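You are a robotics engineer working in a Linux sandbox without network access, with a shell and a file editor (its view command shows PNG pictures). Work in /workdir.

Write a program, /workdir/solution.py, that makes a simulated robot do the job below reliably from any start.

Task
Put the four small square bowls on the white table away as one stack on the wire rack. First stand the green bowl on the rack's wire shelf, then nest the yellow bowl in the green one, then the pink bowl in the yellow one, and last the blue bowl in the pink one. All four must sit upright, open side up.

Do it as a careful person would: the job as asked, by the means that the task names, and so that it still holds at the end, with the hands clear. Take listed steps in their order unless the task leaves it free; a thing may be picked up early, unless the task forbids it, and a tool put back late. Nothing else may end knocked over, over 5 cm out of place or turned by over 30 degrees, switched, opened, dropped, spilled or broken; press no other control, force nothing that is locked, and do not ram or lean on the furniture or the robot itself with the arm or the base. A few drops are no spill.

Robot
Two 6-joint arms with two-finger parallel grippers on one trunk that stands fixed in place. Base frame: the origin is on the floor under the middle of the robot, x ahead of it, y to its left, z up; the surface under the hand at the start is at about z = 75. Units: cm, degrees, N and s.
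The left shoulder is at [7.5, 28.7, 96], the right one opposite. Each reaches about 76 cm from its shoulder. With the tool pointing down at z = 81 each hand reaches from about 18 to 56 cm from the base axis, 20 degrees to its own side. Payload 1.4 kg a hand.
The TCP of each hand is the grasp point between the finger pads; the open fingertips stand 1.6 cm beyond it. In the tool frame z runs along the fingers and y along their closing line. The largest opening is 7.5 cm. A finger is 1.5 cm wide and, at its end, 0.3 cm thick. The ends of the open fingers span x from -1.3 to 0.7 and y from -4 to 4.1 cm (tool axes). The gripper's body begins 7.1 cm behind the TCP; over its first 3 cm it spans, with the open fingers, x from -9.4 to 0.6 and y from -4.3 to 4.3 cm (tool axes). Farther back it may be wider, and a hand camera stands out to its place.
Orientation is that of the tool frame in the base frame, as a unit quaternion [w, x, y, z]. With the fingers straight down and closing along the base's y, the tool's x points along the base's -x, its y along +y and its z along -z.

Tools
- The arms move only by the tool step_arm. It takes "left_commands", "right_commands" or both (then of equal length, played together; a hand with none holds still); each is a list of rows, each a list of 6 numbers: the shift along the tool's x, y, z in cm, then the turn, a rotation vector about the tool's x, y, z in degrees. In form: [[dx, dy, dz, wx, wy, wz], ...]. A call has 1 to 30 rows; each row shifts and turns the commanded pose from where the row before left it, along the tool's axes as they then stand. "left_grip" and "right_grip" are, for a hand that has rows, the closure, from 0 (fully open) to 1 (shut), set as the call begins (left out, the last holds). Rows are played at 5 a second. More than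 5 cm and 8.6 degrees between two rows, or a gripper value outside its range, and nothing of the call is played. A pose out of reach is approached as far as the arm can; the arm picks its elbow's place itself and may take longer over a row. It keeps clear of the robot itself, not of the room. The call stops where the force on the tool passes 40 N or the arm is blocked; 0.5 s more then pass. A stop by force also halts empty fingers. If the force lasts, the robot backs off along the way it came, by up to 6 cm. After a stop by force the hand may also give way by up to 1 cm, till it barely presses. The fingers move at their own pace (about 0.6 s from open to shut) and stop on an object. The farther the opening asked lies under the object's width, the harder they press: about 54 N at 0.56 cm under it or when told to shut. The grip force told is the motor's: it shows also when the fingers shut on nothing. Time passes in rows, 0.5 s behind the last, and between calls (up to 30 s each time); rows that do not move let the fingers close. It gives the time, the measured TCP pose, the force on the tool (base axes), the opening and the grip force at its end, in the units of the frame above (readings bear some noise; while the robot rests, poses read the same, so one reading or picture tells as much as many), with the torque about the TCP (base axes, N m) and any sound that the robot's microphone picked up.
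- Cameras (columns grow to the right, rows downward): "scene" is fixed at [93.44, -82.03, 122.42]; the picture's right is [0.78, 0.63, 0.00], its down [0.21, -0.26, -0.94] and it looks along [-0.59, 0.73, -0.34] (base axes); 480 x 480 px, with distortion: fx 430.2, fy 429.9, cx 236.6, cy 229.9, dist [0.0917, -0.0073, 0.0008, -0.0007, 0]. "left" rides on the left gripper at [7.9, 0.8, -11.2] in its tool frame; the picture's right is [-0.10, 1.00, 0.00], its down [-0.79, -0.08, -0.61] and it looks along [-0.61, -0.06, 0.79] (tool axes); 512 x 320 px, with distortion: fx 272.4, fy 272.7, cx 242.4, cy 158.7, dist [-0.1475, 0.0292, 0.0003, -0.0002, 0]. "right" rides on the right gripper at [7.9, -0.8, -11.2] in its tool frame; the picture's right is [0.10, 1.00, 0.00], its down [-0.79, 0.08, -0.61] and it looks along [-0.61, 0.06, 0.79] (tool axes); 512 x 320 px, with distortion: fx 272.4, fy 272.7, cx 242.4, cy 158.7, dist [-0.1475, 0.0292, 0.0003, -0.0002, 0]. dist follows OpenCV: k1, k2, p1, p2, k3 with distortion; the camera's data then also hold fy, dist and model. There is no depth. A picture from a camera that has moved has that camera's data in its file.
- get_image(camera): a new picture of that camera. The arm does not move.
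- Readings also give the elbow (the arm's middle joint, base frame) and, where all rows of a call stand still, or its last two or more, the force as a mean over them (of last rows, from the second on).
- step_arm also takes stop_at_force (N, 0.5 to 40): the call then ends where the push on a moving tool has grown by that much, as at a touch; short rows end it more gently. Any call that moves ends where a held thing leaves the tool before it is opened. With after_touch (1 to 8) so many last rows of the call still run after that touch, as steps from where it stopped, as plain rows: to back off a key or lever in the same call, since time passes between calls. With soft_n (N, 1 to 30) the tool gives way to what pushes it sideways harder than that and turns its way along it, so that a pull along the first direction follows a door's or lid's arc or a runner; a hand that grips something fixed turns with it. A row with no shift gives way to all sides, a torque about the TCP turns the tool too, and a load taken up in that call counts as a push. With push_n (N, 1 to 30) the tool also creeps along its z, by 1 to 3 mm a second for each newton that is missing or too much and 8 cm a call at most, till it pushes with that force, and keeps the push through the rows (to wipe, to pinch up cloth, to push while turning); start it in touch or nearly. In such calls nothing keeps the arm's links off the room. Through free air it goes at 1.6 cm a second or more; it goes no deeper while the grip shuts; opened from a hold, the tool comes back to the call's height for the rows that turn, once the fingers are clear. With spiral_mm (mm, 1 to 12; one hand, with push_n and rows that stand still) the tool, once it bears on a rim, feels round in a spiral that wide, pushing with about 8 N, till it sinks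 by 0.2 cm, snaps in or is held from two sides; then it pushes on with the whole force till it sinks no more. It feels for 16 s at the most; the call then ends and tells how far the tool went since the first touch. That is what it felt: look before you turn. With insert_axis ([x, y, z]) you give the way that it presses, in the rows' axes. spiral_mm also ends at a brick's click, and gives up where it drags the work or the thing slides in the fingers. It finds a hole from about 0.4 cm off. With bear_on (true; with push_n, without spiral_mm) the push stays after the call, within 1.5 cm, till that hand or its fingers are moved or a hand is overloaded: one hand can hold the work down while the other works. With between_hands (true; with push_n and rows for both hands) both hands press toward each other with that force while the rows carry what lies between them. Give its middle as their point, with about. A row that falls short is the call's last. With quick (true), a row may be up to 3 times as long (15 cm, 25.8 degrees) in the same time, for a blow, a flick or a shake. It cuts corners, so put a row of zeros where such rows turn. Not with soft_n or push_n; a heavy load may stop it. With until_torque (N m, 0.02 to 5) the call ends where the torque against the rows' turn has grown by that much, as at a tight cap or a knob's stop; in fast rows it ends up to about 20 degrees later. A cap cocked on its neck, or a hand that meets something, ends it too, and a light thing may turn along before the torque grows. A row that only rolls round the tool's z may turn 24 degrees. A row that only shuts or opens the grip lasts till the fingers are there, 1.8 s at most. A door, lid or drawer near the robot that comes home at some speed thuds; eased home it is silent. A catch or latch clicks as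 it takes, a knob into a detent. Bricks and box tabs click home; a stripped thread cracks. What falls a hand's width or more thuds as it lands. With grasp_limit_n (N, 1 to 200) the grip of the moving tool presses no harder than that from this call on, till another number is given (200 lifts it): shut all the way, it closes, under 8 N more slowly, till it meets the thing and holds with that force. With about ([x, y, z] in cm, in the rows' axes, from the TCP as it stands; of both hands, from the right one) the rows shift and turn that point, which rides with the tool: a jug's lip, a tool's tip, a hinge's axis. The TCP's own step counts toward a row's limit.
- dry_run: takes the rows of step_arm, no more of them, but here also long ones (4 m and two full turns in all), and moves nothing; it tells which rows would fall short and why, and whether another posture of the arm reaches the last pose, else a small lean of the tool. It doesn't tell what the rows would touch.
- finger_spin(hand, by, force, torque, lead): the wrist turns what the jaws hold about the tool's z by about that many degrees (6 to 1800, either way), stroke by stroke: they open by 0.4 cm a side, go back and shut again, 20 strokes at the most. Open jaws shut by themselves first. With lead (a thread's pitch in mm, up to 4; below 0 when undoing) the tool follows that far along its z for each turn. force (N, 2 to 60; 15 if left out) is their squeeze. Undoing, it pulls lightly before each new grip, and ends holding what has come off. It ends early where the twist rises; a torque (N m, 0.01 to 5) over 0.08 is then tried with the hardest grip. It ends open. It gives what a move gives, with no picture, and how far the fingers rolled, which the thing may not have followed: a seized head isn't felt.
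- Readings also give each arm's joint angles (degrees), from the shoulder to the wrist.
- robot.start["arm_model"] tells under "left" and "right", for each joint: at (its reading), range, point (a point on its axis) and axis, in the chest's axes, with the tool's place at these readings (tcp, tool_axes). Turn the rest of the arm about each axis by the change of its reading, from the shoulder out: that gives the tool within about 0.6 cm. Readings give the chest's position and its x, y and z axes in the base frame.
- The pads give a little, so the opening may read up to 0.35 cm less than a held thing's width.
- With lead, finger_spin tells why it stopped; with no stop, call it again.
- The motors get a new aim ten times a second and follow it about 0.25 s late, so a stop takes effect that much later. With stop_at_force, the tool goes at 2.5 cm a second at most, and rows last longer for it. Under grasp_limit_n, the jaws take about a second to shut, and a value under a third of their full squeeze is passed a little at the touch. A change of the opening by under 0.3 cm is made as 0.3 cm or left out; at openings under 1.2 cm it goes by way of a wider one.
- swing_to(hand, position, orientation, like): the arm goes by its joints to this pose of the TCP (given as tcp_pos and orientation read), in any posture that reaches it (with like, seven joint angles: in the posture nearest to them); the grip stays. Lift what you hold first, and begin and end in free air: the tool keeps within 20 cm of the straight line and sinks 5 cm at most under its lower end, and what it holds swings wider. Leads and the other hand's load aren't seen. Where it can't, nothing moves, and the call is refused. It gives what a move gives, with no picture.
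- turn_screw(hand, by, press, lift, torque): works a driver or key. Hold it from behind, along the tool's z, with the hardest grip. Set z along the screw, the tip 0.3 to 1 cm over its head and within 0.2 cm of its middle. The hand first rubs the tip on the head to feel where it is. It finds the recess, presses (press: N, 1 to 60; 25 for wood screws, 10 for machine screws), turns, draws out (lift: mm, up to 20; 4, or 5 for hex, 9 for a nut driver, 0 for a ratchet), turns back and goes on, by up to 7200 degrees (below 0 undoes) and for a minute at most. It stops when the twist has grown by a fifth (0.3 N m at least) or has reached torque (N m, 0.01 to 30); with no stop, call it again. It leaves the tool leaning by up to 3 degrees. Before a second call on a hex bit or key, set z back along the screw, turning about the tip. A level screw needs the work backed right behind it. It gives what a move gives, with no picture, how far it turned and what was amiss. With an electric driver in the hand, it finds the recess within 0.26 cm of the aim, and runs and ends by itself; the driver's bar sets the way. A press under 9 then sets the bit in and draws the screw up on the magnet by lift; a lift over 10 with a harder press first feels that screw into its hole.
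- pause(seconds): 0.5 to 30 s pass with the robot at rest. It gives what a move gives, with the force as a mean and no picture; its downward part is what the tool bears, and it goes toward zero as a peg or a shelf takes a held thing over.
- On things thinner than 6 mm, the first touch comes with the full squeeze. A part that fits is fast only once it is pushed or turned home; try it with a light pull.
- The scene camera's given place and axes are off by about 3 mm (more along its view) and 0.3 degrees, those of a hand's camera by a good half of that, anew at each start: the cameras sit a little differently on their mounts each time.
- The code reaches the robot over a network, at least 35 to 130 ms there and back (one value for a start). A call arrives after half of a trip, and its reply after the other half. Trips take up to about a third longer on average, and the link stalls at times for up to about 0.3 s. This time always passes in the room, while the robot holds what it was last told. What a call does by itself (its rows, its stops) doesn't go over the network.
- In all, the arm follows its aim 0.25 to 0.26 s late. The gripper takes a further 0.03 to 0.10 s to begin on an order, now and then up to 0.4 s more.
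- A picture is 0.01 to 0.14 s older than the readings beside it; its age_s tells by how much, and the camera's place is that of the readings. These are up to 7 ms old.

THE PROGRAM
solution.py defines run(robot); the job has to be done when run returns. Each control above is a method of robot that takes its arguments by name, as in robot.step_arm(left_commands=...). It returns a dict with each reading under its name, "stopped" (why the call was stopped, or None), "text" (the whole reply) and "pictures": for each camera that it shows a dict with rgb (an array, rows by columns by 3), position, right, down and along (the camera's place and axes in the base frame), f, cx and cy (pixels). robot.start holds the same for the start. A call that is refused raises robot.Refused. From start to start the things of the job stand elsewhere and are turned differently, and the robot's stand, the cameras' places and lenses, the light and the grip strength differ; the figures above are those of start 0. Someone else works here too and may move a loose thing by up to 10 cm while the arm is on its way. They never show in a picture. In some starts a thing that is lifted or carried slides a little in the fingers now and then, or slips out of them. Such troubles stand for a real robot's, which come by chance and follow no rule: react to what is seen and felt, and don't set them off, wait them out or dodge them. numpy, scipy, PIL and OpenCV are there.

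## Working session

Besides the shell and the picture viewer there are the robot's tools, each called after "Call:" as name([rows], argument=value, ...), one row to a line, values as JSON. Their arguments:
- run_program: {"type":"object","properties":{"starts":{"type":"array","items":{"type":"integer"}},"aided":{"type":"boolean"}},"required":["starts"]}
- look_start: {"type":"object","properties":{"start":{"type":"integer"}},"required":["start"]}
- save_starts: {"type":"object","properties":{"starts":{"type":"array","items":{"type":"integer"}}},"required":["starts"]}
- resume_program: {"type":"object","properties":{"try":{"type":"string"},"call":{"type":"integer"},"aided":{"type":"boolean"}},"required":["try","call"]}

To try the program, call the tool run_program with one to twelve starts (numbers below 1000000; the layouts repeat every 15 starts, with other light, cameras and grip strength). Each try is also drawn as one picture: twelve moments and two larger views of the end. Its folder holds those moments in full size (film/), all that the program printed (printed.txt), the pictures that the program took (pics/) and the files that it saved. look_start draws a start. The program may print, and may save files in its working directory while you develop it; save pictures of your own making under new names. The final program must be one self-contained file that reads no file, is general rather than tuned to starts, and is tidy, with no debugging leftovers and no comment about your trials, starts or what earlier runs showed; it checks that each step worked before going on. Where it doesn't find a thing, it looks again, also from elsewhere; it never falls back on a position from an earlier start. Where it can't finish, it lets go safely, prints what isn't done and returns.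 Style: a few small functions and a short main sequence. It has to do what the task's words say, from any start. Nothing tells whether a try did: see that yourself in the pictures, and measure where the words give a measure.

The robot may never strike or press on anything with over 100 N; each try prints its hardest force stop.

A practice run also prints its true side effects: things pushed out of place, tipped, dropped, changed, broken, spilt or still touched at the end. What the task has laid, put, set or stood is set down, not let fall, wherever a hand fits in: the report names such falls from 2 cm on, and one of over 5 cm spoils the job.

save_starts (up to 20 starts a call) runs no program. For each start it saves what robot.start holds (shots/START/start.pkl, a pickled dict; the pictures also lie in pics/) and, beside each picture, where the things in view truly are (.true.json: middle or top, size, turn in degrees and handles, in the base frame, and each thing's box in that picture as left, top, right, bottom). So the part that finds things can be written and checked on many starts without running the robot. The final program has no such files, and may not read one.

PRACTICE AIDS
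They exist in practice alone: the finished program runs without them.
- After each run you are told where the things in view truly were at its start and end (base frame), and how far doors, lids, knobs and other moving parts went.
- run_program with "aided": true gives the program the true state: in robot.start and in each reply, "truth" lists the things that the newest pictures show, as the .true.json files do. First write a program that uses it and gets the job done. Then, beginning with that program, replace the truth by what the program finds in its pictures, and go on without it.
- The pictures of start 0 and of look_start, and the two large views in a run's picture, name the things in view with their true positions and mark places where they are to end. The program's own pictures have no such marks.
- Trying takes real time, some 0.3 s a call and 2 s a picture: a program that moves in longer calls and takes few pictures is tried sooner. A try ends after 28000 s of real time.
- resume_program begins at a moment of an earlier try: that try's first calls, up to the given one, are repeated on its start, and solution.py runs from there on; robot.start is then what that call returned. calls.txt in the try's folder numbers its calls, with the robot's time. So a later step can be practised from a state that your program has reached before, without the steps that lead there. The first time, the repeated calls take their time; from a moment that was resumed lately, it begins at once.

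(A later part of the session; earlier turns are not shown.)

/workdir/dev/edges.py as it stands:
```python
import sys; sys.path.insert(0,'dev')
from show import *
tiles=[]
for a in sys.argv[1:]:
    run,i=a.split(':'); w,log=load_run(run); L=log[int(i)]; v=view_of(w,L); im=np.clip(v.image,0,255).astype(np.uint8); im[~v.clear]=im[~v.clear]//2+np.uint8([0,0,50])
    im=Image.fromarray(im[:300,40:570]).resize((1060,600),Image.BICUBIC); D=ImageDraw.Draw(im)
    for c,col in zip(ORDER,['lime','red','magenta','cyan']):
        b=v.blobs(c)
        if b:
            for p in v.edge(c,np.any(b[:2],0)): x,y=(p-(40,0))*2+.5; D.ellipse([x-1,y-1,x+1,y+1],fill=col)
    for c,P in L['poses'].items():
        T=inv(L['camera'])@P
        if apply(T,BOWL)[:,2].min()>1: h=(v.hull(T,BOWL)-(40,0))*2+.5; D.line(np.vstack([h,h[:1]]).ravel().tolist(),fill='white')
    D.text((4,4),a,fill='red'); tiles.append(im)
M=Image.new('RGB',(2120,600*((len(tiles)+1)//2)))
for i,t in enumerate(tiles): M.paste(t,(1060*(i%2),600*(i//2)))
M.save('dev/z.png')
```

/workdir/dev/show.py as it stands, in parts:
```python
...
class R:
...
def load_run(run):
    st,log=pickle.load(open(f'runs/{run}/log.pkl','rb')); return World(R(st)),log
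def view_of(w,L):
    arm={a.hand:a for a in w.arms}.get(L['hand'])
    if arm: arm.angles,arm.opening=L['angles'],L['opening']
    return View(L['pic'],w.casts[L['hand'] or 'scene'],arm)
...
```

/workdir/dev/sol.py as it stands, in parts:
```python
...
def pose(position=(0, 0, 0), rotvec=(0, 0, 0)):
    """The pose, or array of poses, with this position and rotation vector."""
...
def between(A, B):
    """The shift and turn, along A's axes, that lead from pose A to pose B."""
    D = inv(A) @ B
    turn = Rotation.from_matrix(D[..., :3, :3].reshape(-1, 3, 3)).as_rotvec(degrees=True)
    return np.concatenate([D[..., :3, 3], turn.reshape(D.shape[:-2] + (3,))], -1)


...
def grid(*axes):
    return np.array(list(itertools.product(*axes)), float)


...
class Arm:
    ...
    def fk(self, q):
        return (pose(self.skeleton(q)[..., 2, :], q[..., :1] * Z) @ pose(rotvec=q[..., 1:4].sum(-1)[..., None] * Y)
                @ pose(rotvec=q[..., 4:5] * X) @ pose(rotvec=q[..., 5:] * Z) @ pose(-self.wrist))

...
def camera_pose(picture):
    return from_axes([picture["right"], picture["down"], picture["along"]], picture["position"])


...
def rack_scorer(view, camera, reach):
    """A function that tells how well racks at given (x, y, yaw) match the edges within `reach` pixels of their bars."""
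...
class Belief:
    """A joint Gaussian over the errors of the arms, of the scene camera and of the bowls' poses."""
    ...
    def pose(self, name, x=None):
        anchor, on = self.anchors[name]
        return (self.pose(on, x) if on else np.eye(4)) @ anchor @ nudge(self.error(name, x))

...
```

View /workdir/dev/z.png

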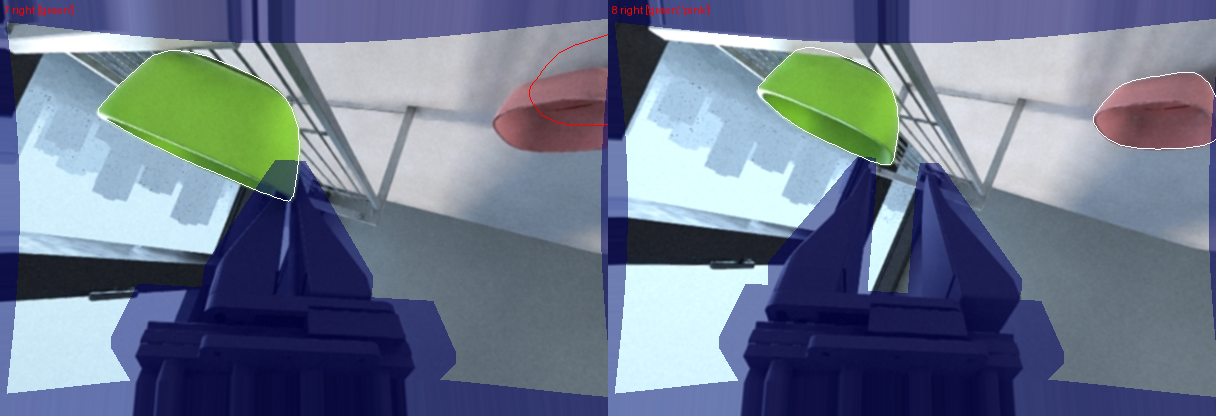

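```bash
cd /workdir && cat > dev/stale.py <<'E'
import sys,glob; sys.path.insert(0,'dev')
from show import *
np.set_printoptions(precision=2,suppress=True,linewidth=220)
for d in sorted(sum([glob.glob(f'runs/{a}_start*') for a in sys.argv[1:]],[])):
    try: w,log=load_run(d[5:])
    except Exception as e: continue
    for i,L in enumerate(log):
        if not L['hand']: continue
        arm={a.hand:a for a in w.arms}[L['hand']]; e=between(arm.fk(L['angles'])@arm.mount,camera_pose(L['pic']))
        if norm(e[:3])>0.3 or norm(e[3:])>0.6 or (d.endswith('012_start7') and i==7): print(d,i,e,L['angles'],L['pic'].get('age_s'))
E
python dev/stale.py 008 009 012; grep -v "settle" runs/012_start7/log.txt | cut -c1-190 | sed -n '/LOOK 17/,/LOOK 25/p'
```

```text
runs/008_start1 17 [ 0.18  0.25  0.09 -0.25 -0.11  0.11] [ 26.91  46.29  59.64  51.96 -12.8  -88.9 ] 0.027
runs/009_start1 15 [ 0.21  0.24  0.14 -0.24 -0.04  0.14] [ 25.11  42.89  60.74  53.76 -12.9  -90.7 ] 0.017
runs/009_start1 17 [ 0.2   0.24  0.13 -0.24 -0.02  0.16] [ 27.11  45.89  59.84  51.96 -12.4  -89.  ] 0.015
runs/009_start4 6 [ 0.27  0.08  0.14 -0.01 -0.05  0.05] [-55.7   -1.81 127.85  30.66  -3.1   38.5 ] 0.037
runs/012_start7 7 [-0.11 -0.06  0.12 -0.01  0.11  0.14] [ 23.78  59.71  14.33  50.96 -14.8  -34.81] 0.029
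runs/012_start7 31 [ 0.03 -0.26  0.16  0.09  0.15  0.32] [ 23.48  56.71  17.63  46.26 -15.3  -34.91] 0.026
LOOK 17 call 64 right ['pink'] cpu 0.1 cal [-0.9   0.44 -0.45  3.25 -1.83 -1.27  0.35 -0.07 -0.25] [0. 0. 0. 0. 0. 0.]
       pink (49.90 15.50 79.03 yaw 32.4 tilt 1.2) err [-0.75  0.31  0.43] yaw 0.4 truetilt 2 z [78.4, 83.2] inhand [-0.07 -0.1  -0.27  1.34  0.76  0.18]
       truth [([71.7, -3.7, 92.1], 63.0, 0), ([71.7, -3.7, 93.1], 63.0, 0), ([50.7, 15.2, 80.8], -148.0, 2)]
>> nest right
   call 65 right 22 rows t 140.3 tcp [65.79, -1.64, 102.18] F [-9.2, -4.6, -3.7] w 0.25 57.4  
        obs pink ok [262.     0.93   0.     0.97   0.45   0.36   0.87]
LOOK 18 call 66 right ['pink'] cpu 0.1 cal [-0.9   0.44 -0.45  3.25 -1.83 -1.27  0.35 -0.07 -0.25] [0. 0. 0. 0. 0. 0.]
       pink (70.21 -3.92 96.76 yaw -28.4 tilt 5.0) err [-0.26  0.3   0.15] yaw -0.4 truetilt 4 z [96.1, 101.5] inhand [-0.08 -0.1  -0.32  1.41  0.71  0.08]
       truth [([71.7, -3.7, 92.1], 63.0, 0), ([71.7, -3.7, 93.1], 63.0, 0), ([70.3, -4.3, 98.8], 152.0, 4)]
>> locate yellow
   call 67 right 16 rows t 144.3 tcp [55.13, -9.9, 104.16] F [7.5, 3.0, 3.7] w 0.25 56.5  
        obs pink ok [306.     0.98   0.     0.97   0.56   0.2    0.96]
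LOOK 19 call 68 right ['pink'] cpu 0.1 cal [-0.9   0.44 -0.45  3.25 -1.83 -1.27  0.35 -0.07 -0.25] [0. 0. 0. 0. 0. 0.]
       pink (55.25 -13.47 97.49 yaw -67.1 tilt 22.8) err [-0.13 -0.12 -0.18] yaw 1.9 truetilt 23 z [95.0, 104.3] inhand [-0.11 -0.1  -0.34  1.31  1.29  0.25]
       truth [([71.7, -3.7, 92.1], 63.0, 0), ([71.7, -3.7, 93.1], 63.0, 0), ([56.1, -13.8, 99.7], 111.0, 23)]
   call 69 right 24 rows t 149.8 tcp [24.01, -47.94, 102.22] F [2.4, -0.9, 2.3] w 0.25 57.2  
        obs blue ok [166.     1.     0.     0.97   0.92   0.14   0.53]
        obs yellow ok [89.    1.    0.    0.97  0.42  0.05  3.6 ]
        obs green ok [87.    0.93  0.    0.98  0.38  0.25  1.76]
LOOK 20 call 70 scene ['blue', 'green', 'yellow'] cpu 0.1 cal  
       green (71.38 -3.43 89.88 yaw 63.0 tilt 0.6) err [-0.32  0.25 -0.02] yaw -0.0 truetilt 0 z [89.9, 94.3] 
       yellow (71.35 -3.47 90.82 yaw 62.3 tilt 1.0) err [-0.33  0.19 -0.08] yaw -0.7 truetilt 0 z [90.9, 95.3] 
       blue (54.57 -10.69 74.99 yaw 70.0 tilt 0.3) err [-0.33  0.12 -0.01] yaw -0.0 truetilt 0 z [75.0, 79.4] 
       truth [([71.7, -3.7, 92.1], 63.0, 0), ([71.7, -3.7, 93.1], 63.0, 0), ([20.9, -48.3, 98.6], 37.0, 38)]
   call 71 right 30 rows t 156.6 tcp [65.74, -2.83, 102.28] F [-8.0, -2.8, -2.2] w 0.25 56.1  
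   call 72 right 2 rows t 157.5 tcp [65.7, -1.93, 102.41] F [-7.3, -4.0, -1.9] w 0.25 57.0  
        obs pink ok [270.     0.93   0.     0.97   0.46   0.38   0.52]
LOOK 21 call 73 right ['pink'] cpu 0.1 cal [-0.9   0.49 -0.45  3.28 -1.83 -1.22  0.4  -0.02 -0.21] [0. 0. 0. 0. 0. 0.]
       pink (70.21 -4.16 96.84 yaw -28.0 tilt 5.0) err [-0.27  0.37 -0.07] yaw -0.0 truetilt 4 z [96.4, 101.8] inhand [-0.09 -0.1  -0.37  1.31  0.88  0.1 ]
       truth [([71.7, -3.7, 92.1], 63.0, 0), ([71.7, -3.7, 93.1], 63.0, 0), ([70.3, -4.6, 99.1], 152.0, 4)]
>> locate yellow
   call 74 right 16 rows t 161.5 tcp [55.26, -9.88, 104.27] F [1.0, -1.1, -0.7] w 0.25 56.4  
        obs pink ok [299.     0.97   0.     0.97   0.54   0.2    0.7 ]
LOOK 22 call 75 right ['pink'] cpu 0.1 cal [-0.9   0.49 -0.45  3.28 -1.83 -1.22  0.4  -0.02 -0.21] [0. 0. 0. 0. 0. 0.]
       pink (55.46 -13.46 97.61 yaw -67.6 tilt 22.8) err [-0.12 -0.12 -0.16] yaw 2.4 truetilt 24 z [95.2, 104.4] inhand [-0.11 -0.09 -0.36  1.23  1.38  0.18]
       truth [([71.7, -3.7, 92.1], 63.0, 0), ([71.7, -3.7, 93.1], 63.0, 0), ([56.3, -13.8, 99.8], 110.0, 24)]
   call 76 right 24 rows t 167.1 tcp [23.99, -48.1, 102.35] F [2.2, -1.2, 1.6] w 0.25 56.9  
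        obs blue ok [167.     1.     0.     0.98   0.92   0.12   0.37]
        obs yellow ok [90.    1.    0.    0.97  0.42  0.04  0.67]
        obs green ok [87.    0.93  0.    0.98  0.38  0.25  1.2 ]
LOOK 23 call 77 scene ['blue', 'green', 'yellow'] cpu 0.1 cal  
       green (71.38 -3.41 89.88 yaw 63.3 tilt 0.5) err [-0.32  0.27 -0.02] yaw 0.3 truetilt 0 z [89.9, 94.3] 
       yellow (71.35 -3.46 90.82 yaw 62.6 tilt 0.9) err [-0.34  0.21 -0.08] yaw -0.4 truetilt 0 z [90.9, 95.3] 
       blue (54.57 -10.68 74.99 yaw 70.1 tilt 0.3) err [-0.33  0.14 -0.01] yaw 0.1 truetilt 0 z [75.0, 79.4] 
       truth [([71.7, -3.7, 92.1], 63.0, 0), ([71.7, -3.7, 93.1], 63.0, 0), ([20.9, -48.5, 98.7], 37.0, 38)]
   call 78 right 30 rows t 174.0 tcp [66.08, -2.72, 102.4] F [2.3, 0.8, 2.0] w 0.25 56.9  
   call 79 right 2 rows t 175.0 tcp [65.97, -1.87, 102.43] F [-9.1, -3.6, -3.0] w 0.25 56.9  
        obs yellow ok [35.    0.94  0.    1.    0.06  0.69  5.63]
        obs green ok [32.    1.    0.    0.98  0.06  0.05  0.78]
        obs pink ok [276.     0.92   0.     0.97   0.47   0.38   0.46]
LOOK 24 call 80 right ['green', 'pink', 'yellow'] cpu 0.2 cal [-0.89  0.52 -0.46  3.28 -1.83 -1.23  0.42 -0.01 -0.2 ] [ 0.09  0.01  0.06 -0.07  0.06 -0.07]
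       green (71.38 -3.42 89.89 yaw 63.0 tilt 0.5) err [-0.32  0.26 -0.01] yaw -0.0 truetilt 0 z [89.9, 94.3] 
       yellow (71.37 -3.48 90.82 yaw 61.3 tilt 1.0) err [-0.32  0.18 -0.08] yaw -1.7 truetilt 0 z [90.9, 95.3] 
       pink (70.55 -4.02 96.89 yaw -27.5 tilt 5.3) err [-0.14  0.5  -0.02] yaw 0.5 truetilt 5 z [96.4, 101.8] inhand [-0.09 -0.1  -0.37  1.34  0.94  0.15]
       truth [([71.7, -3.7, 92.1], 63.0, 0), ([71.7, -3.7, 93.1], 63.0, 0), ([70.5, -4.6, 99.1], 152.0, 5)]
   call 81 right 4 rows t 176.6 tcp [66.67, -1.48, 99.96] F [5.1, 1.4, 1.9] w 0.25 57.7  
   call 82 right 1 rows t 177.4 tcp [66.67, -1.44, 99.99] F [-3.1, -1.9, -1.4] w 0.25 57.0  
   call 83 right 1 rows t 178.2 tcp [66.65, -1.45, 100.0] F [-5.6, -2.8, -3.0] w 0.25 57.4  
   call 84 right 1 rows t 179.1 tcp [66.58, -1.44, 100.04] F [-2.7, -0.4, -2.2] w 0.25 57.3  
   call 85 right 1 rows t 179.8 tcp [66.54, -1.41, 100.04] F [-3.2, -1.7, -2.1] w 0.25 56.3  
        obs green ok [68.    1.    0.    0.98  0.13  0.08  2.43]
        obs pink ok [218.     0.94   0.     0.97   0.38   0.28   0.18]
LOOK 25 call 86 right ['green', 'pink'] cpu 0.1 cal [-0.91  0.54 -0.51  3.32 -1.82 -1.23  0.4  -0.01 -0.21] [ 0.22  0.06  0.03 -0.03  0.05  0.1 ]
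```

```bash
cd /workdir && grep -H "inhand" runs/0{08,09,12}_*/log.txt | python -c "
import sys,re,numpy as np
E=[]
for l in sys.stdin:
    m=re.search(r'err \[(.*?)\]',l)
    if m:
        e=np.array(m.group(1).split(),float); E.append(e)
        if abs(e[2])>0.7 or np.linalg.norm(e)>1.3: print(l.strip()[:200])
E=np.array(E); print(len(E),E.mean(0),E.std(0))
"; sed -n 22,30p runs/012_start7/calls.txt; ls runs/012_start7/film; python dev/edges.py 012_start7:18 012_start7:19 012_start7:21 012_start7:24
```

```text
runs/009_start2/log.txt:       green (41.13 -62.87 79.57 yaw -3.3 tilt 0.5) err [-0.97 -1.45  0.17] yaw -0.3 truetilt 1 z [79.3, 84.0] inhand [ 0.01  0.1  -0.09 -0.29  0.23  0.03]
runs/009_start2/log.txt:       yellow (36.92 1.49 79.35 yaw 34.6 tilt 0.6) err [-1.06 -0.7   0.35] yaw -0.4 truetilt 1 z [78.9, 83.5] inhand [-0.14  0.13  0.07  0.16  0.16 -0.83]
runs/009_start2/log.txt:       blue (47.15 -17.37 79.31 yaw 13.2 tilt 0.9) err [-1.12 -0.69  0.11] yaw 1.2 truetilt 0 z [79.1, 83.6] inhand [-0.08  0.14  0.1   0.96 -0.14 -0.25]
runs/012_start29/log.txt:       pink (48.44 4.30 79.34 yaw 68.8 tilt 1.9) err [-0.88  1.07  0.24] yaw -0.2 truetilt 2 z [78.9, 83.7] inhand [ 0.13 -0.03  0.11 -0.27  0.99  1.35]
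runs/012_start7/log.txt:       green (70.21 -3.84 94.22 yaw 59.5 tilt 0.6) err [0.49 0.95 3.02] yaw 0.5 truetilt 4 z [90.8, 96.0] inhand [ 0.07 -0.08 -0.09  1.81 -0.51 -0.21]
307 [-0.02413681  0.04517915  0.11172638] [0.40093558 0.39702585 0.22817778]
22 74.7 s step_arm
23 76.6 s step_arm
24 76.7 s get_image
25 81.3 s step_arm
26 81.3 s get_image
27 83.3 s step_arm
28 84.0 s step_arm
29 84.9 s step_arm
30 86.0 s step_arm
00_0s.png
01_13s.png
02_25s.png
03_64s.png
04_81s.png
05_98s.png
06_119s.png
07_133s.png
08_150s.png
09_177s.png
10_199s.png
11_238s.png
```

View /workdir/dev/z.png

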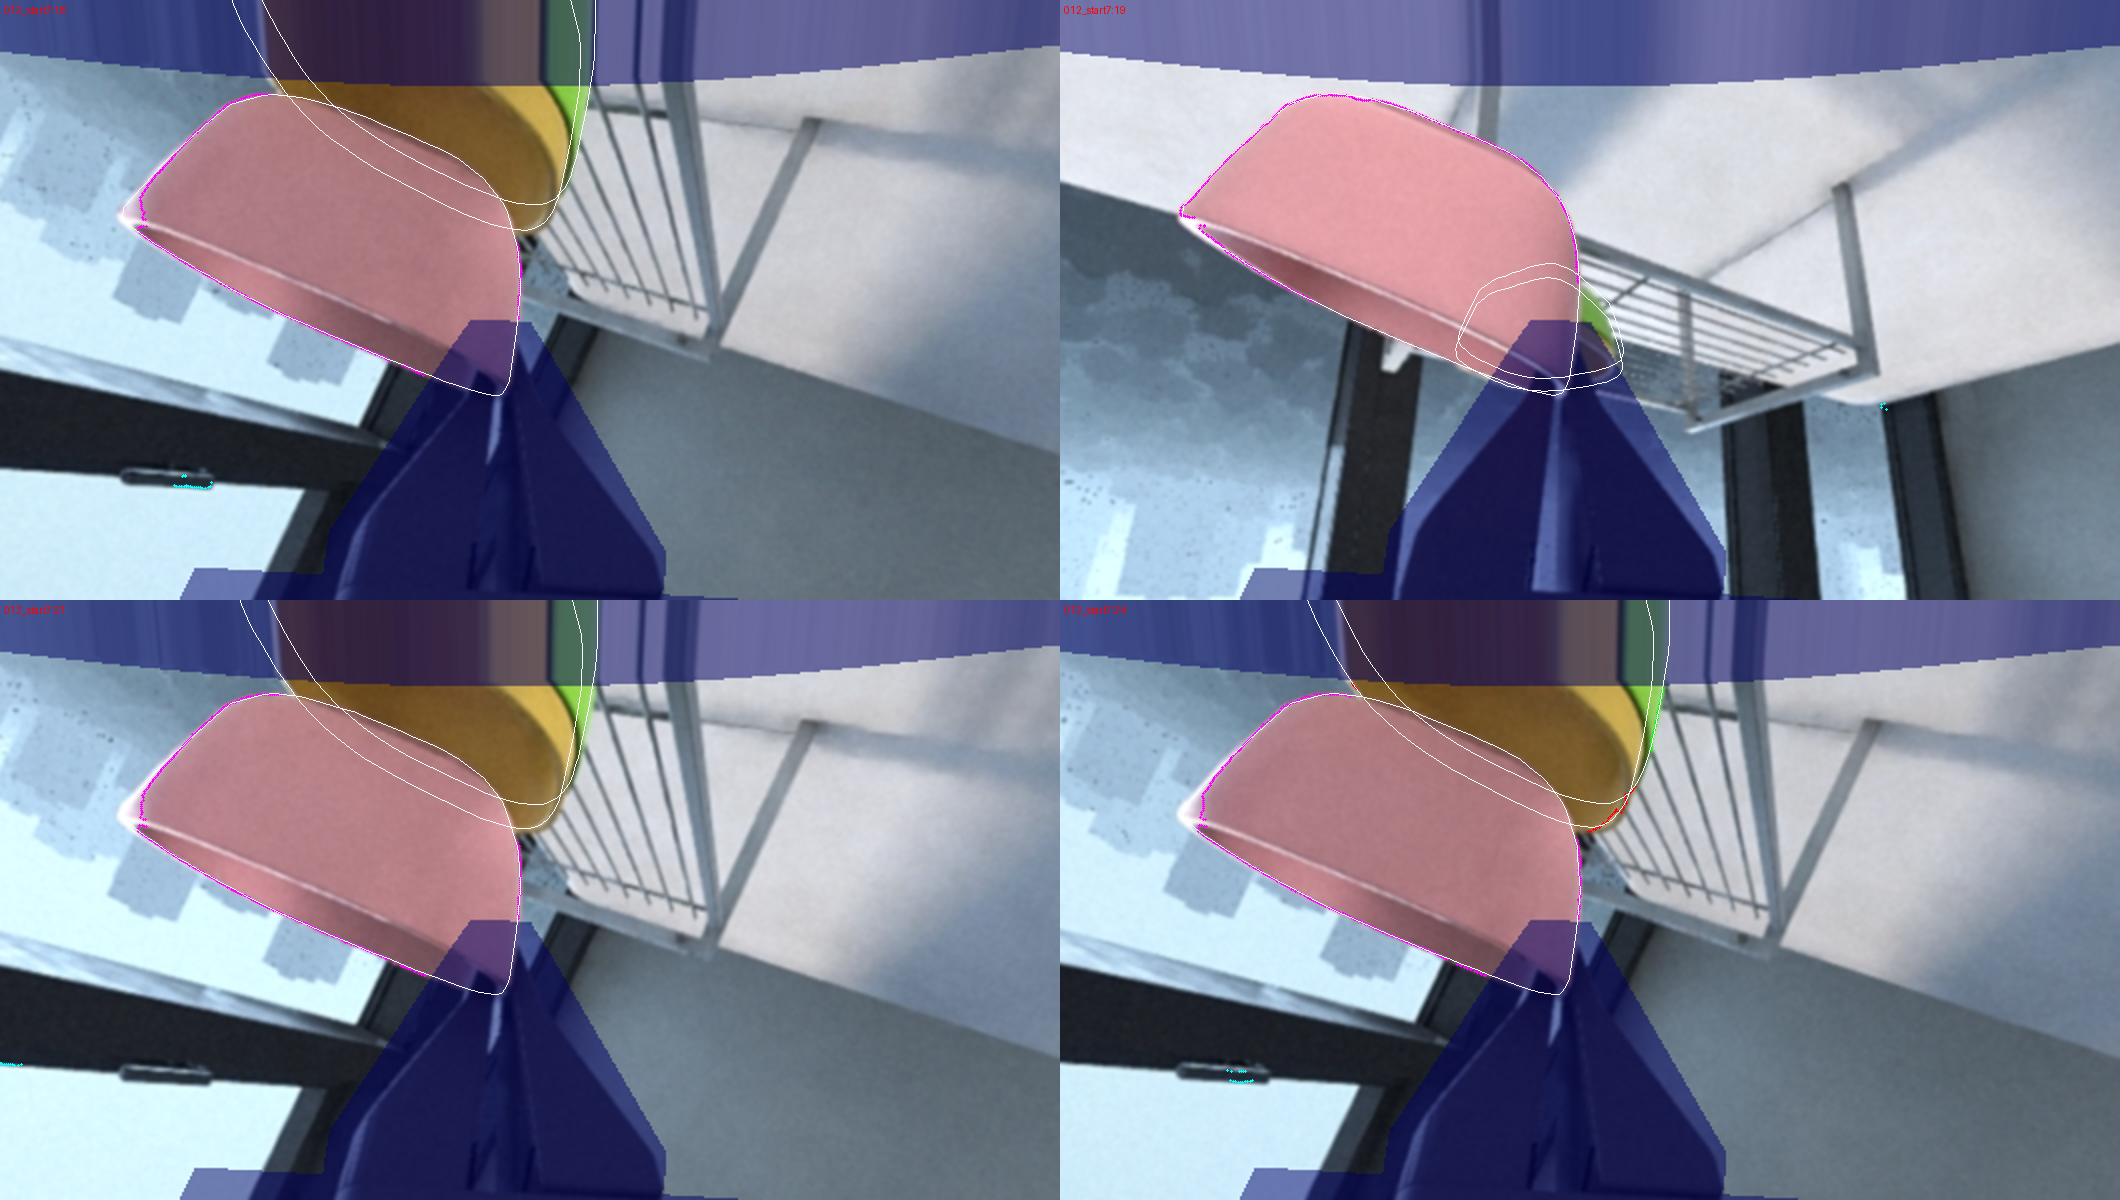

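```bash
cd /workdir && cat > dev/rackchk.py <<'E'
import sys,glob; sys.path.insert(0,'dev')
from show import *
import time
np.set_printoptions(precision=2,suppress=True,linewidth=200)
rng=np.random.default_rng(0)
for d in sorted(sum([glob.glob(f'runs/{a}_start*') for a in sys.argv[1:]],[])):
    try: w,log=load_run(d[5:])
    except Exception as e: continue
    L=[l for l in log if l['rack'] is not None][0]; b=Belief(); b.__dict__=L['after']; R=L['rack']
    v=view_of(w,log[0]); t0=time.time(); f=rack_scorer(v,b.pose('scene'),1); out=[]
    for k in range(6):
        a=rng.uniform(0,6.28); off=np.array([np.cos(a),np.sin(a)])*(0 if k==0 else rng.uniform(4,10))
        shifts=grid(np.arange(-12,12.1,.5),np.arange(-12,12.1,.5),(-4,-2,0,2,4))
        s=f(shifts+(*(R[:2,3]+off),np.degrees(np.arctan2(R[1,0],R[0,0])))); near=norm(shifts[:,:2],axis=1)<2.5
        out.append((s[near].max(),s[~near].max()))
    out=np.array(out); print(d[5:],'still %.2f vs %.2f |'%tuple(out[0]),'moved: gain',out[1:,1]-out[1:,0],'%.1f'%(time.time()-t0))
E
python dev/rackchk.py 009 012
```

```text
009_start1 still 0.52 vs 0.43 | moved: gain [0.11 0.25 0.21 0.3  0.25] 1.1
009_start10 still 0.58 vs 0.49 | moved: gain [0.06 0.15 0.3  0.26 0.29] 1.0
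009_start11 still 0.53 vs 0.54 | moved: gain [0.13 0.32 0.34 0.14 0.16] 1.1
009_start12 still 0.45 vs 0.38 | moved: gain [0.26 0.27 0.28 0.26 0.26] 1.2
009_start2 still 0.50 vs 0.47 | moved: gain [0.17 0.08 0.28 0.25 0.21] 1.2
009_start3 still 0.61 vs 0.47 | moved: gain [0.41 0.14 0.33 0.36 0.26] 1.2
009_start4 still 0.49 vs 0.49 | moved: gain [0.25 0.11 0.24 0.24 0.31] 1.3
009_start5 still 0.37 vs 0.37 | moved: gain [0.2  0.02 0.23 0.27 0.22] 1.1
009_start6 still 0.44 vs 0.41 | moved: gain [0.17 0.2  0.34 0.26 0.27] 1.1
009_start7 still 0.33 vs 0.27 | moved: gain [0.08 0.14 0.16 0.16 0.22] 1.1
009_start8 still 0.51 vs 0.38 | moved: gain [0.3  0.33 0.33 0.36 0.3 ] 1.1
009_start9 still 0.48 vs 0.46 | moved: gain [0.3  0.25 0.29 0.03 0.15] 1.2
012_start28 still 0.46 vs 0.41 | moved: gain [0.24 0.26 0.28 0.19 0.28] 1.3
012_start29 still 0.46 vs 0.43 | moved: gain [0.34 0.21 0.34 0.24 0.23] 1.3
012_start45 still 0.49 vs 0.40 | moved: gain [0.21 0.29 0.24 0.22 0.28] 1.3
012_start46 still 0.55 vs 0.51 | moved: gain [0.25 0.22 0.29 0.17 0.27] 1.4
012_start47 still 0.47 vs 0.40 | moved: gain [0.33 0.37 0.3  0.27 0.13] 1.3
012_start48 still 0.52 vs 0.43 | moved: gain [0.25 0.23 0.13 0.27 0.27] 1.3
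012_start49 still 0.53 vs 0.47 | moved: gain [0.12 0.16 0.14 0.25 0.24] 1.2
012_start50 still 0.18 vs 0.16 | moved: gain [0.06 0.05 0.07 0.05 0.07] 1.2
012_start51 still 0.18 vs 0.16 | moved: gain [0.11 0.12 0.1  0.1  0.08] 1.2
012_start52 still 0.43 vs 0.41 | moved: gain [0.19 0.2  0.23 0.23 0.23] 1.3
012_start7 still 0.33 vs 0.29 | moved: gain [0.16 0.19 0.09 0.08 0.14] 1.4
012_start9 still 0.49 vs 0.47 | moved: gain [0.31 0.3  0.26 0.29 0.28] 1.3
```

```bash
cd /workdir && wc -l src/*.py && cat src/a_geo.py src/b_arm.py
```

```text
  106 src/a_geo.py
  130 src/b_arm.py
  135 src/c_view.py
   57 src/d_rack.py
  250 src/e_world.py
  108 src/f_plan.py
  244 src/g_main.py
 1030 total
"""Stack the four square bowls on the wire rack: green, then yellow, pink and blue nested in it.

The bowls are wider than the jaws open, so each is pinched by the middle of one wall. The scene camera tells roughly
where things are; every grasp and every release is aimed and checked with the camera of the hand that does it.
Lengths are in cm, angles in degrees, and poses are 4 x 4 matrices (or arrays of them).
"""
import contextlib
import copy
import functools
import itertools
from collections import namedtuple

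import cv2
import numpy as np
from numpy.linalg import inv, norm
from scipy import ndimage
from scipy.linalg import block_diag
from scipy.spatial.transform import Rotation

ORDER = ("green", "yellow", "pink", "blue")
TABLE = 75.0
SHELF = TABLE + 14.9
RIM = 4.4             # a bowl's height
WALL_SLOPE = 17.0
NEST = 1.0            # how much higher a nested bowl stands than the one that holds it
DEPTH = 1.8           # how far under the rim the fingers reach
OPEN = 3.0            # the opening of the jaws round a wall
EMPTY = 0.1           # jaws that shut further than this hold nothing
HOVER = 4.8           # the height over its place from which a bowl is set down
# A bowl's outside as rings: height, half width, exponent of the rounded square.
BOWL_RINGS = [(4.4, 4.60, 2.8), (4.2, 4.65, 2.8), (3.0, 4.35, 2.9), (2.0, 4.05, 2.95),
              (1.3, 3.69, 3.5), (0.7, 3.19, 4.1), (0.35, 2.73, 4.4), (0.0, 2.15, 4.4)]
# The rack's bars from the middle of its footprint: one end, the other end, thickness.
RACK_BARS = ([((x, y, 0.5), (x, y, 14.0), 1.15) for x in (-15.75, 15.75) for y in (-9.95, 9.95)]
             + [((x, -9.5, 16.55), (x, 9.5, 16.55), 1.1) for x in (-15.75, 15.75)]
             + [((-15, y, 15.0), (15, y, 15.0), 0.8) for y in (-9.9, 9.9)])
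RACK_WIRES = [((-13, y, 14.8), (13, y, 14.8), 0.0) for y in (-6.6, -3.3, 0, 3.3, 6.6)]


class Trouble(Exception):
    """A step did not work."""


# ---------------------------------------------------------------- geometry

def pose(position=(0, 0, 0), rotvec=(0, 0, 0)):
    """The pose, or array of poses, with this position and rotation vector."""
    position, rotvec = np.broadcast_arrays(np.asarray(position, float), np.asarray(rotvec, float))
    turn = Rotation.from_rotvec(rotvec.reshape(-1, 3).copy(), degrees=True).as_matrix()
    T = np.zeros(position.shape[:-1] + (4, 4))
    T[..., :3, :3], T[..., :3, 3], T[..., 3, 3] = turn.reshape(T.shape[:-2] + (3, 3)), position, 1
    return T


def from_axes(axes, position):
    return pose(position, Rotation.from_matrix(np.transpose(axes)).as_rotvec(degrees=True))


def upright(x, y, z, yaw):
    x, y, z, yaw = np.broadcast_arrays(x, y, z, yaw)
    return pose(np.stack([x, y, z], -1), yaw[..., None] * Z)


def nudge(step):
    return pose(step[..., :3], step[..., 3:6])


def between(A, B):
    """The shift and turn, along A's axes, that lead from pose A to pose B."""
    D = inv(A) @ B
    turn = Rotation.from_matrix(D[..., :3, :3].reshape(-1, 3, 3)).as_rotvec(degrees=True)
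    return np.concatenate([D[..., :3, 3], turn.reshape(D.shape[:-2] + (3,))], -1)


def apply(T, points):
    return points @ np.swapaxes(T[..., :3, :3], -1, -2) + T[..., None, :3, 3]


def tilt_of(T):
    return np.degrees(np.arccos(np.clip(T[..., 2, 2], -1, 1)))


def grid(*axes):
    return np.array(list(itertools.product(*axes)), float)


def spread(a, b, step):
    """Points from a to b, at most a step apart."""
    return np.linspace(a, b, int(norm(np.subtract(b, a)) / step) + 2)


def ring(height, half, exponent, count):
    a = np.linspace(0, 2 * np.pi, count, endpoint=False)
    r = half / (np.abs(np.cos(a)) ** exponent + np.abs(np.sin(a)) ** exponent) ** (1 / exponent)
    return np.stack([r * np.cos(a), r * np.sin(a), np.full(count, height)], 1)


def linearise(f, x, step=0.01):
    """The value and the Jacobian of a function that takes a batch of vectors."""
    y = f(x + np.vstack([np.zeros(len(x)), step * np.eye(len(x))]))
    return y[0], (y[1:] - y[0]).T / step


X, Y, Z = np.eye(3)
BOWL = np.vstack([ring(*r, 56) for r in BOWL_RINGS])
QUARTERS = upright(0, 0, 0, np.arange(0, 360, 90))


# ---------------------------------------------------------------- the arms

def finger_points(opening):
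    """The corners of both fingers in the tool's frame."""
    corners = [(0.6, 0, 1.6), (-0.9, 0, 1.6), (0.6, 0.35, 1.6), (-0.9, 0.35, 1.6), (-2, 0, 0), (0.65, 0.8, 0),
               (-3.8, 0, -2), (0.65, 0, -2), (0.65, 1.2, -2), (-6, 0, -4), (0.65, 0, -4), (0.65, 1.7, -4),
               (-9.4, 0, -5.5), (0.65, 0, -5.7), (0.65, 2.4, -5.7), (-4.4, 3.3, -5.7)]
    return [(np.array(corners) + opening / 2 * Y) * (1, side, 1) for side in (1, -1)]


# The gripper's body, its camera and the wrist as balls in the tool's frame: x, y, z, radius.
HAND_BALLS = np.vstack([grid((-8.2, -4.4, -0.6), (-3.2, 0, 3.2), [-8], [1.7]), grid([-4.4], [0], (-11.5, -15, -18), [3.2]),
                        [(8.2, 0.6, -11.8, 1.7), (8.2, -0.6, -11.8, 1.7), (5, 0, -12, 1.0), (2, 0, -12, 1.0)]])


class Arm:
    """One arm. Its angles count from the upright arm: azimuth, shoulder, elbow, wrist pitch, lean and roll."""

    JOINTS = [0, 1, 3, 4, 5, 6]
    FRICTION = np.array([0.15, 0.5, 0.2, 0.2, 0.25, 0.25])    # a moving joint trails its aim by at least this

    def __init__(self, robot, hand):
        self.robot, self.hand = robot, hand
        start, model = robot.start, robot.start["arm_model"][hand]
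        chest = from_axes(start["chest axes"], start["chest position"])
        tool = chest @ from_axes(model["tool_axes"], model["tcp"])
        axis = np.array(model["axis"])[self.JOINTS] @ chest[:3, :3].T
        point = apply(chest, np.array(model["point"])[self.JOINTS])
        wrist = point[5] + axis[5] * np.linalg.lstsq(np.c_[axis[4], -axis[5]], point[5] - point[4], rcond=None)[0][1]
        self.base = point[0] * (1, 1, 0)
        flat = (np.vstack([point[1:4], wrist]) - self.base) @ np.c_[np.cross(axis[1], Z), Z]
        self.shoulder, self.lengths = flat[0], norm(np.diff(flat, axis=0), axis=1)
        self.wrist = apply(inv(tool), wrist[None])[0]
        self.sign = np.sign([axis[0, 2], 1, 1, 1, np.cross(axis[3], tool[:3, 2]) @ axis[4], axis[5] @ tool[:3, 2]])
        self.zero = np.array(model["at"])[self.JOINTS] - self.sign * self.ik(tool)
        self.limits = np.sort((np.array(model["range"])[self.JOINTS].T - self.zero) * self.sign, axis=0)
        self.read(start)
        self.goal, self.lead = self.angles, np.zeros(6)
        self.mount = inv(self.fk(self.angles)) @ camera_pose(start["pictures"][hand])

    def read(self, reply):
        self.angles = (np.array(reply[f"{self.hand}_joint angles"])[self.JOINTS] - self.zero) * self.sign
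        self.opening = reply[f"{self.hand}_gripper_width"]

    def skeleton(self, q):
        """Where the elbow, the wrist's pitch joint and the wrist's centre are."""
        a = np.radians(q)
        slope = np.cumsum(a[..., 1:4], -1)
        r = self.shoulder[0] + np.cumsum(self.lengths * np.sin(slope), -1)
        z = self.shoulder[1] + np.cumsum(self.lengths * np.cos(slope), -1)
        return self.base + np.stack([r * np.cos(a[..., :1]), r * np.sin(a[..., :1]), z], -1)

    def fk(self, q):
        return (pose(self.skeleton(q)[..., 2, :], q[..., :1] * Z) @ pose(rotvec=q[..., 1:4].sum(-1)[..., None] * Y)
                @ pose(rotvec=q[..., 4:5] * X) @ pose(rotvec=q[..., 5:] * Z) @ pose(-self.wrist))

    def ik(self, T):
        """The angles for a tool pose; not numbers where it is out of reach."""
        w = T[..., :3, 3] + T[..., :3, :3] @ self.wrist - self.base
        azimuth = np.arctan2(w[..., 1], w[..., 0])
        c, s = np.cos(azimuth)[..., None], np.sin(azimuth)[..., None]
        out, side = c * T[..., 0, :3] + s * T[..., 1, :3], c * T[..., 1, :3] - s * T[..., 0, :3]
        pitch = np.arctan2(out[..., 2], T[..., 2, 2]) % (2 * np.pi)
        lean, roll = -np.arcsin(np.clip(side[..., 2], -1, 1)), np.arctan2(side[..., 0], side[..., 1])
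        upper, fore, last = self.lengths
        u = np.hypot(w[..., 0], w[..., 1]) - last * np.sin(pitch) - self.shoulder[0]
        v = w[..., 2] - last * np.cos(pitch) - self.shoulder[1]
        with np.errstate(invalid="ignore"):
            bend = np.arccos((u * u + v * v - upper ** 2 - fore ** 2) / (2 * upper * fore))
        up = np.arctan2(u, v) - np.arctan2(fore * np.sin(bend), upper + fore * np.cos(bend))
        return np.degrees(np.stack([azimuth, up, bend, pitch - up - bend, lean, roll], -1))

    def slack(self, q):
        """Roughly how many cm the arm is from full stretch and from its joints' ends."""
        stretch = self.lengths[:2].sum() * (1 - np.cos(np.radians(q[..., 2] / 2)))
        ends = np.minimum(q - self.limits[0], self.limits[1] - q).min(-1) / 4
        return np.nan_to_num(np.minimum(stretch, ends), nan=-9)

    def balls(self, q):
        """Centres and radii of balls that cover the hand without its fingers, the wrist and the forearm."""
        elbow, joint, _ = np.moveaxis(self.skeleton(q), -2, 0)
        motor = apply(self.fk(q * (1, 1, 1, 1, 1, 0)), self.wrist[None] - 6.8 * X)
        centres = [apply(self.fk(q), HAND_BALLS[:, :3]), motor, np.linspace(elbow, joint, 5, axis=-2)]
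        return np.concatenate(centres, -2), np.r_[HAND_BALLS[:, 3], [4.3] * 6]

    def play(self, goals, trim=0.0, **options):
        """Send one row for each goal, aiming ahead of it by what the joints' friction holds back."""
        aims = [self.goal + self.lead]
        for goal in goals:
            push, lead = 2 * (goal - self.goal) + trim, self.lead + trim
            self.lead = np.clip(lead + push, np.minimum(lead, -self.FRICTION), np.maximum(lead, self.FRICTION))
            self.goal = goal
            aims.append(goal + self.lead)
        poses = self.fk(np.array(aims))
        rows = between(poses[:-1], poses[1:])
        for i in range(0, len(rows), 30):
            reply = self.robot.step_arm(**{f"{self.hand}_commands": rows[i:i + 30].tolist()}, **options)
            self.read(reply)
            if reply["stopped"] or "out of reach" in reply["text"] or np.abs(self.angles - aims[i:i + 31][-1]).max() > 6:
                self.stay(reply)
                raise Trouble(f"the {self.hand} arm was stopped ({reply['stopped'] or 'it fell short'})")

    def stay(self, reply):
        """Make the place where the arm has got to its new aim."""
        with contextlib.suppress(self.robot.Refused):
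            self.robot.swing_to(hand=self.hand, position=reply[f"{self.hand}_tcp_pos"],
                                orientation=reply[f"{self.hand}_orientation"], like=reply[f"{self.hand}_joint angles"])
        self.goal, self.lead = self.angles, np.zeros(6)

    def follow(self, path, pace=3.6):
        """Move along a fine path of angles at up to `pace` cm a row, easing in and out."""
        path = np.vstack([self.goal, path])
        poses = self.fk(path)
        steps = between(poses[:-1], poses[1:])
        way = np.r_[0, np.cumsum(np.maximum(norm(steps[:, :3], axis=1), norm(steps[:, 3:], axis=1) / 2))]
        t = np.linspace(0, 1, int(1.5 * way[-1] / pace) + 3)[1:]
        self.play(np.stack([np.interp(way[-1] * t * t * (3 - 2 * t), way, joint) for joint in path.T], 1))

    def settle(self, within):
        """Take up what the soft joints still lack of the goal. They come to rest a little differently each time."""
        for _ in range(4):
            miss = between(self.fk(self.angles), self.fk(self.goal))
            if norm(miss[:3]) < within and norm(miss[3:]) < 6 * within:
                break
            self.play([self.goal], trim=np.clip(0.6 * (self.goal - self.angles), -1.5 - self.lead, 1.5 - self.lead))

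    def grip(self, opening):
        self.play([self.goal] * 3, **{f"{self.hand}_grip": 1 - opening / 7.5})
```

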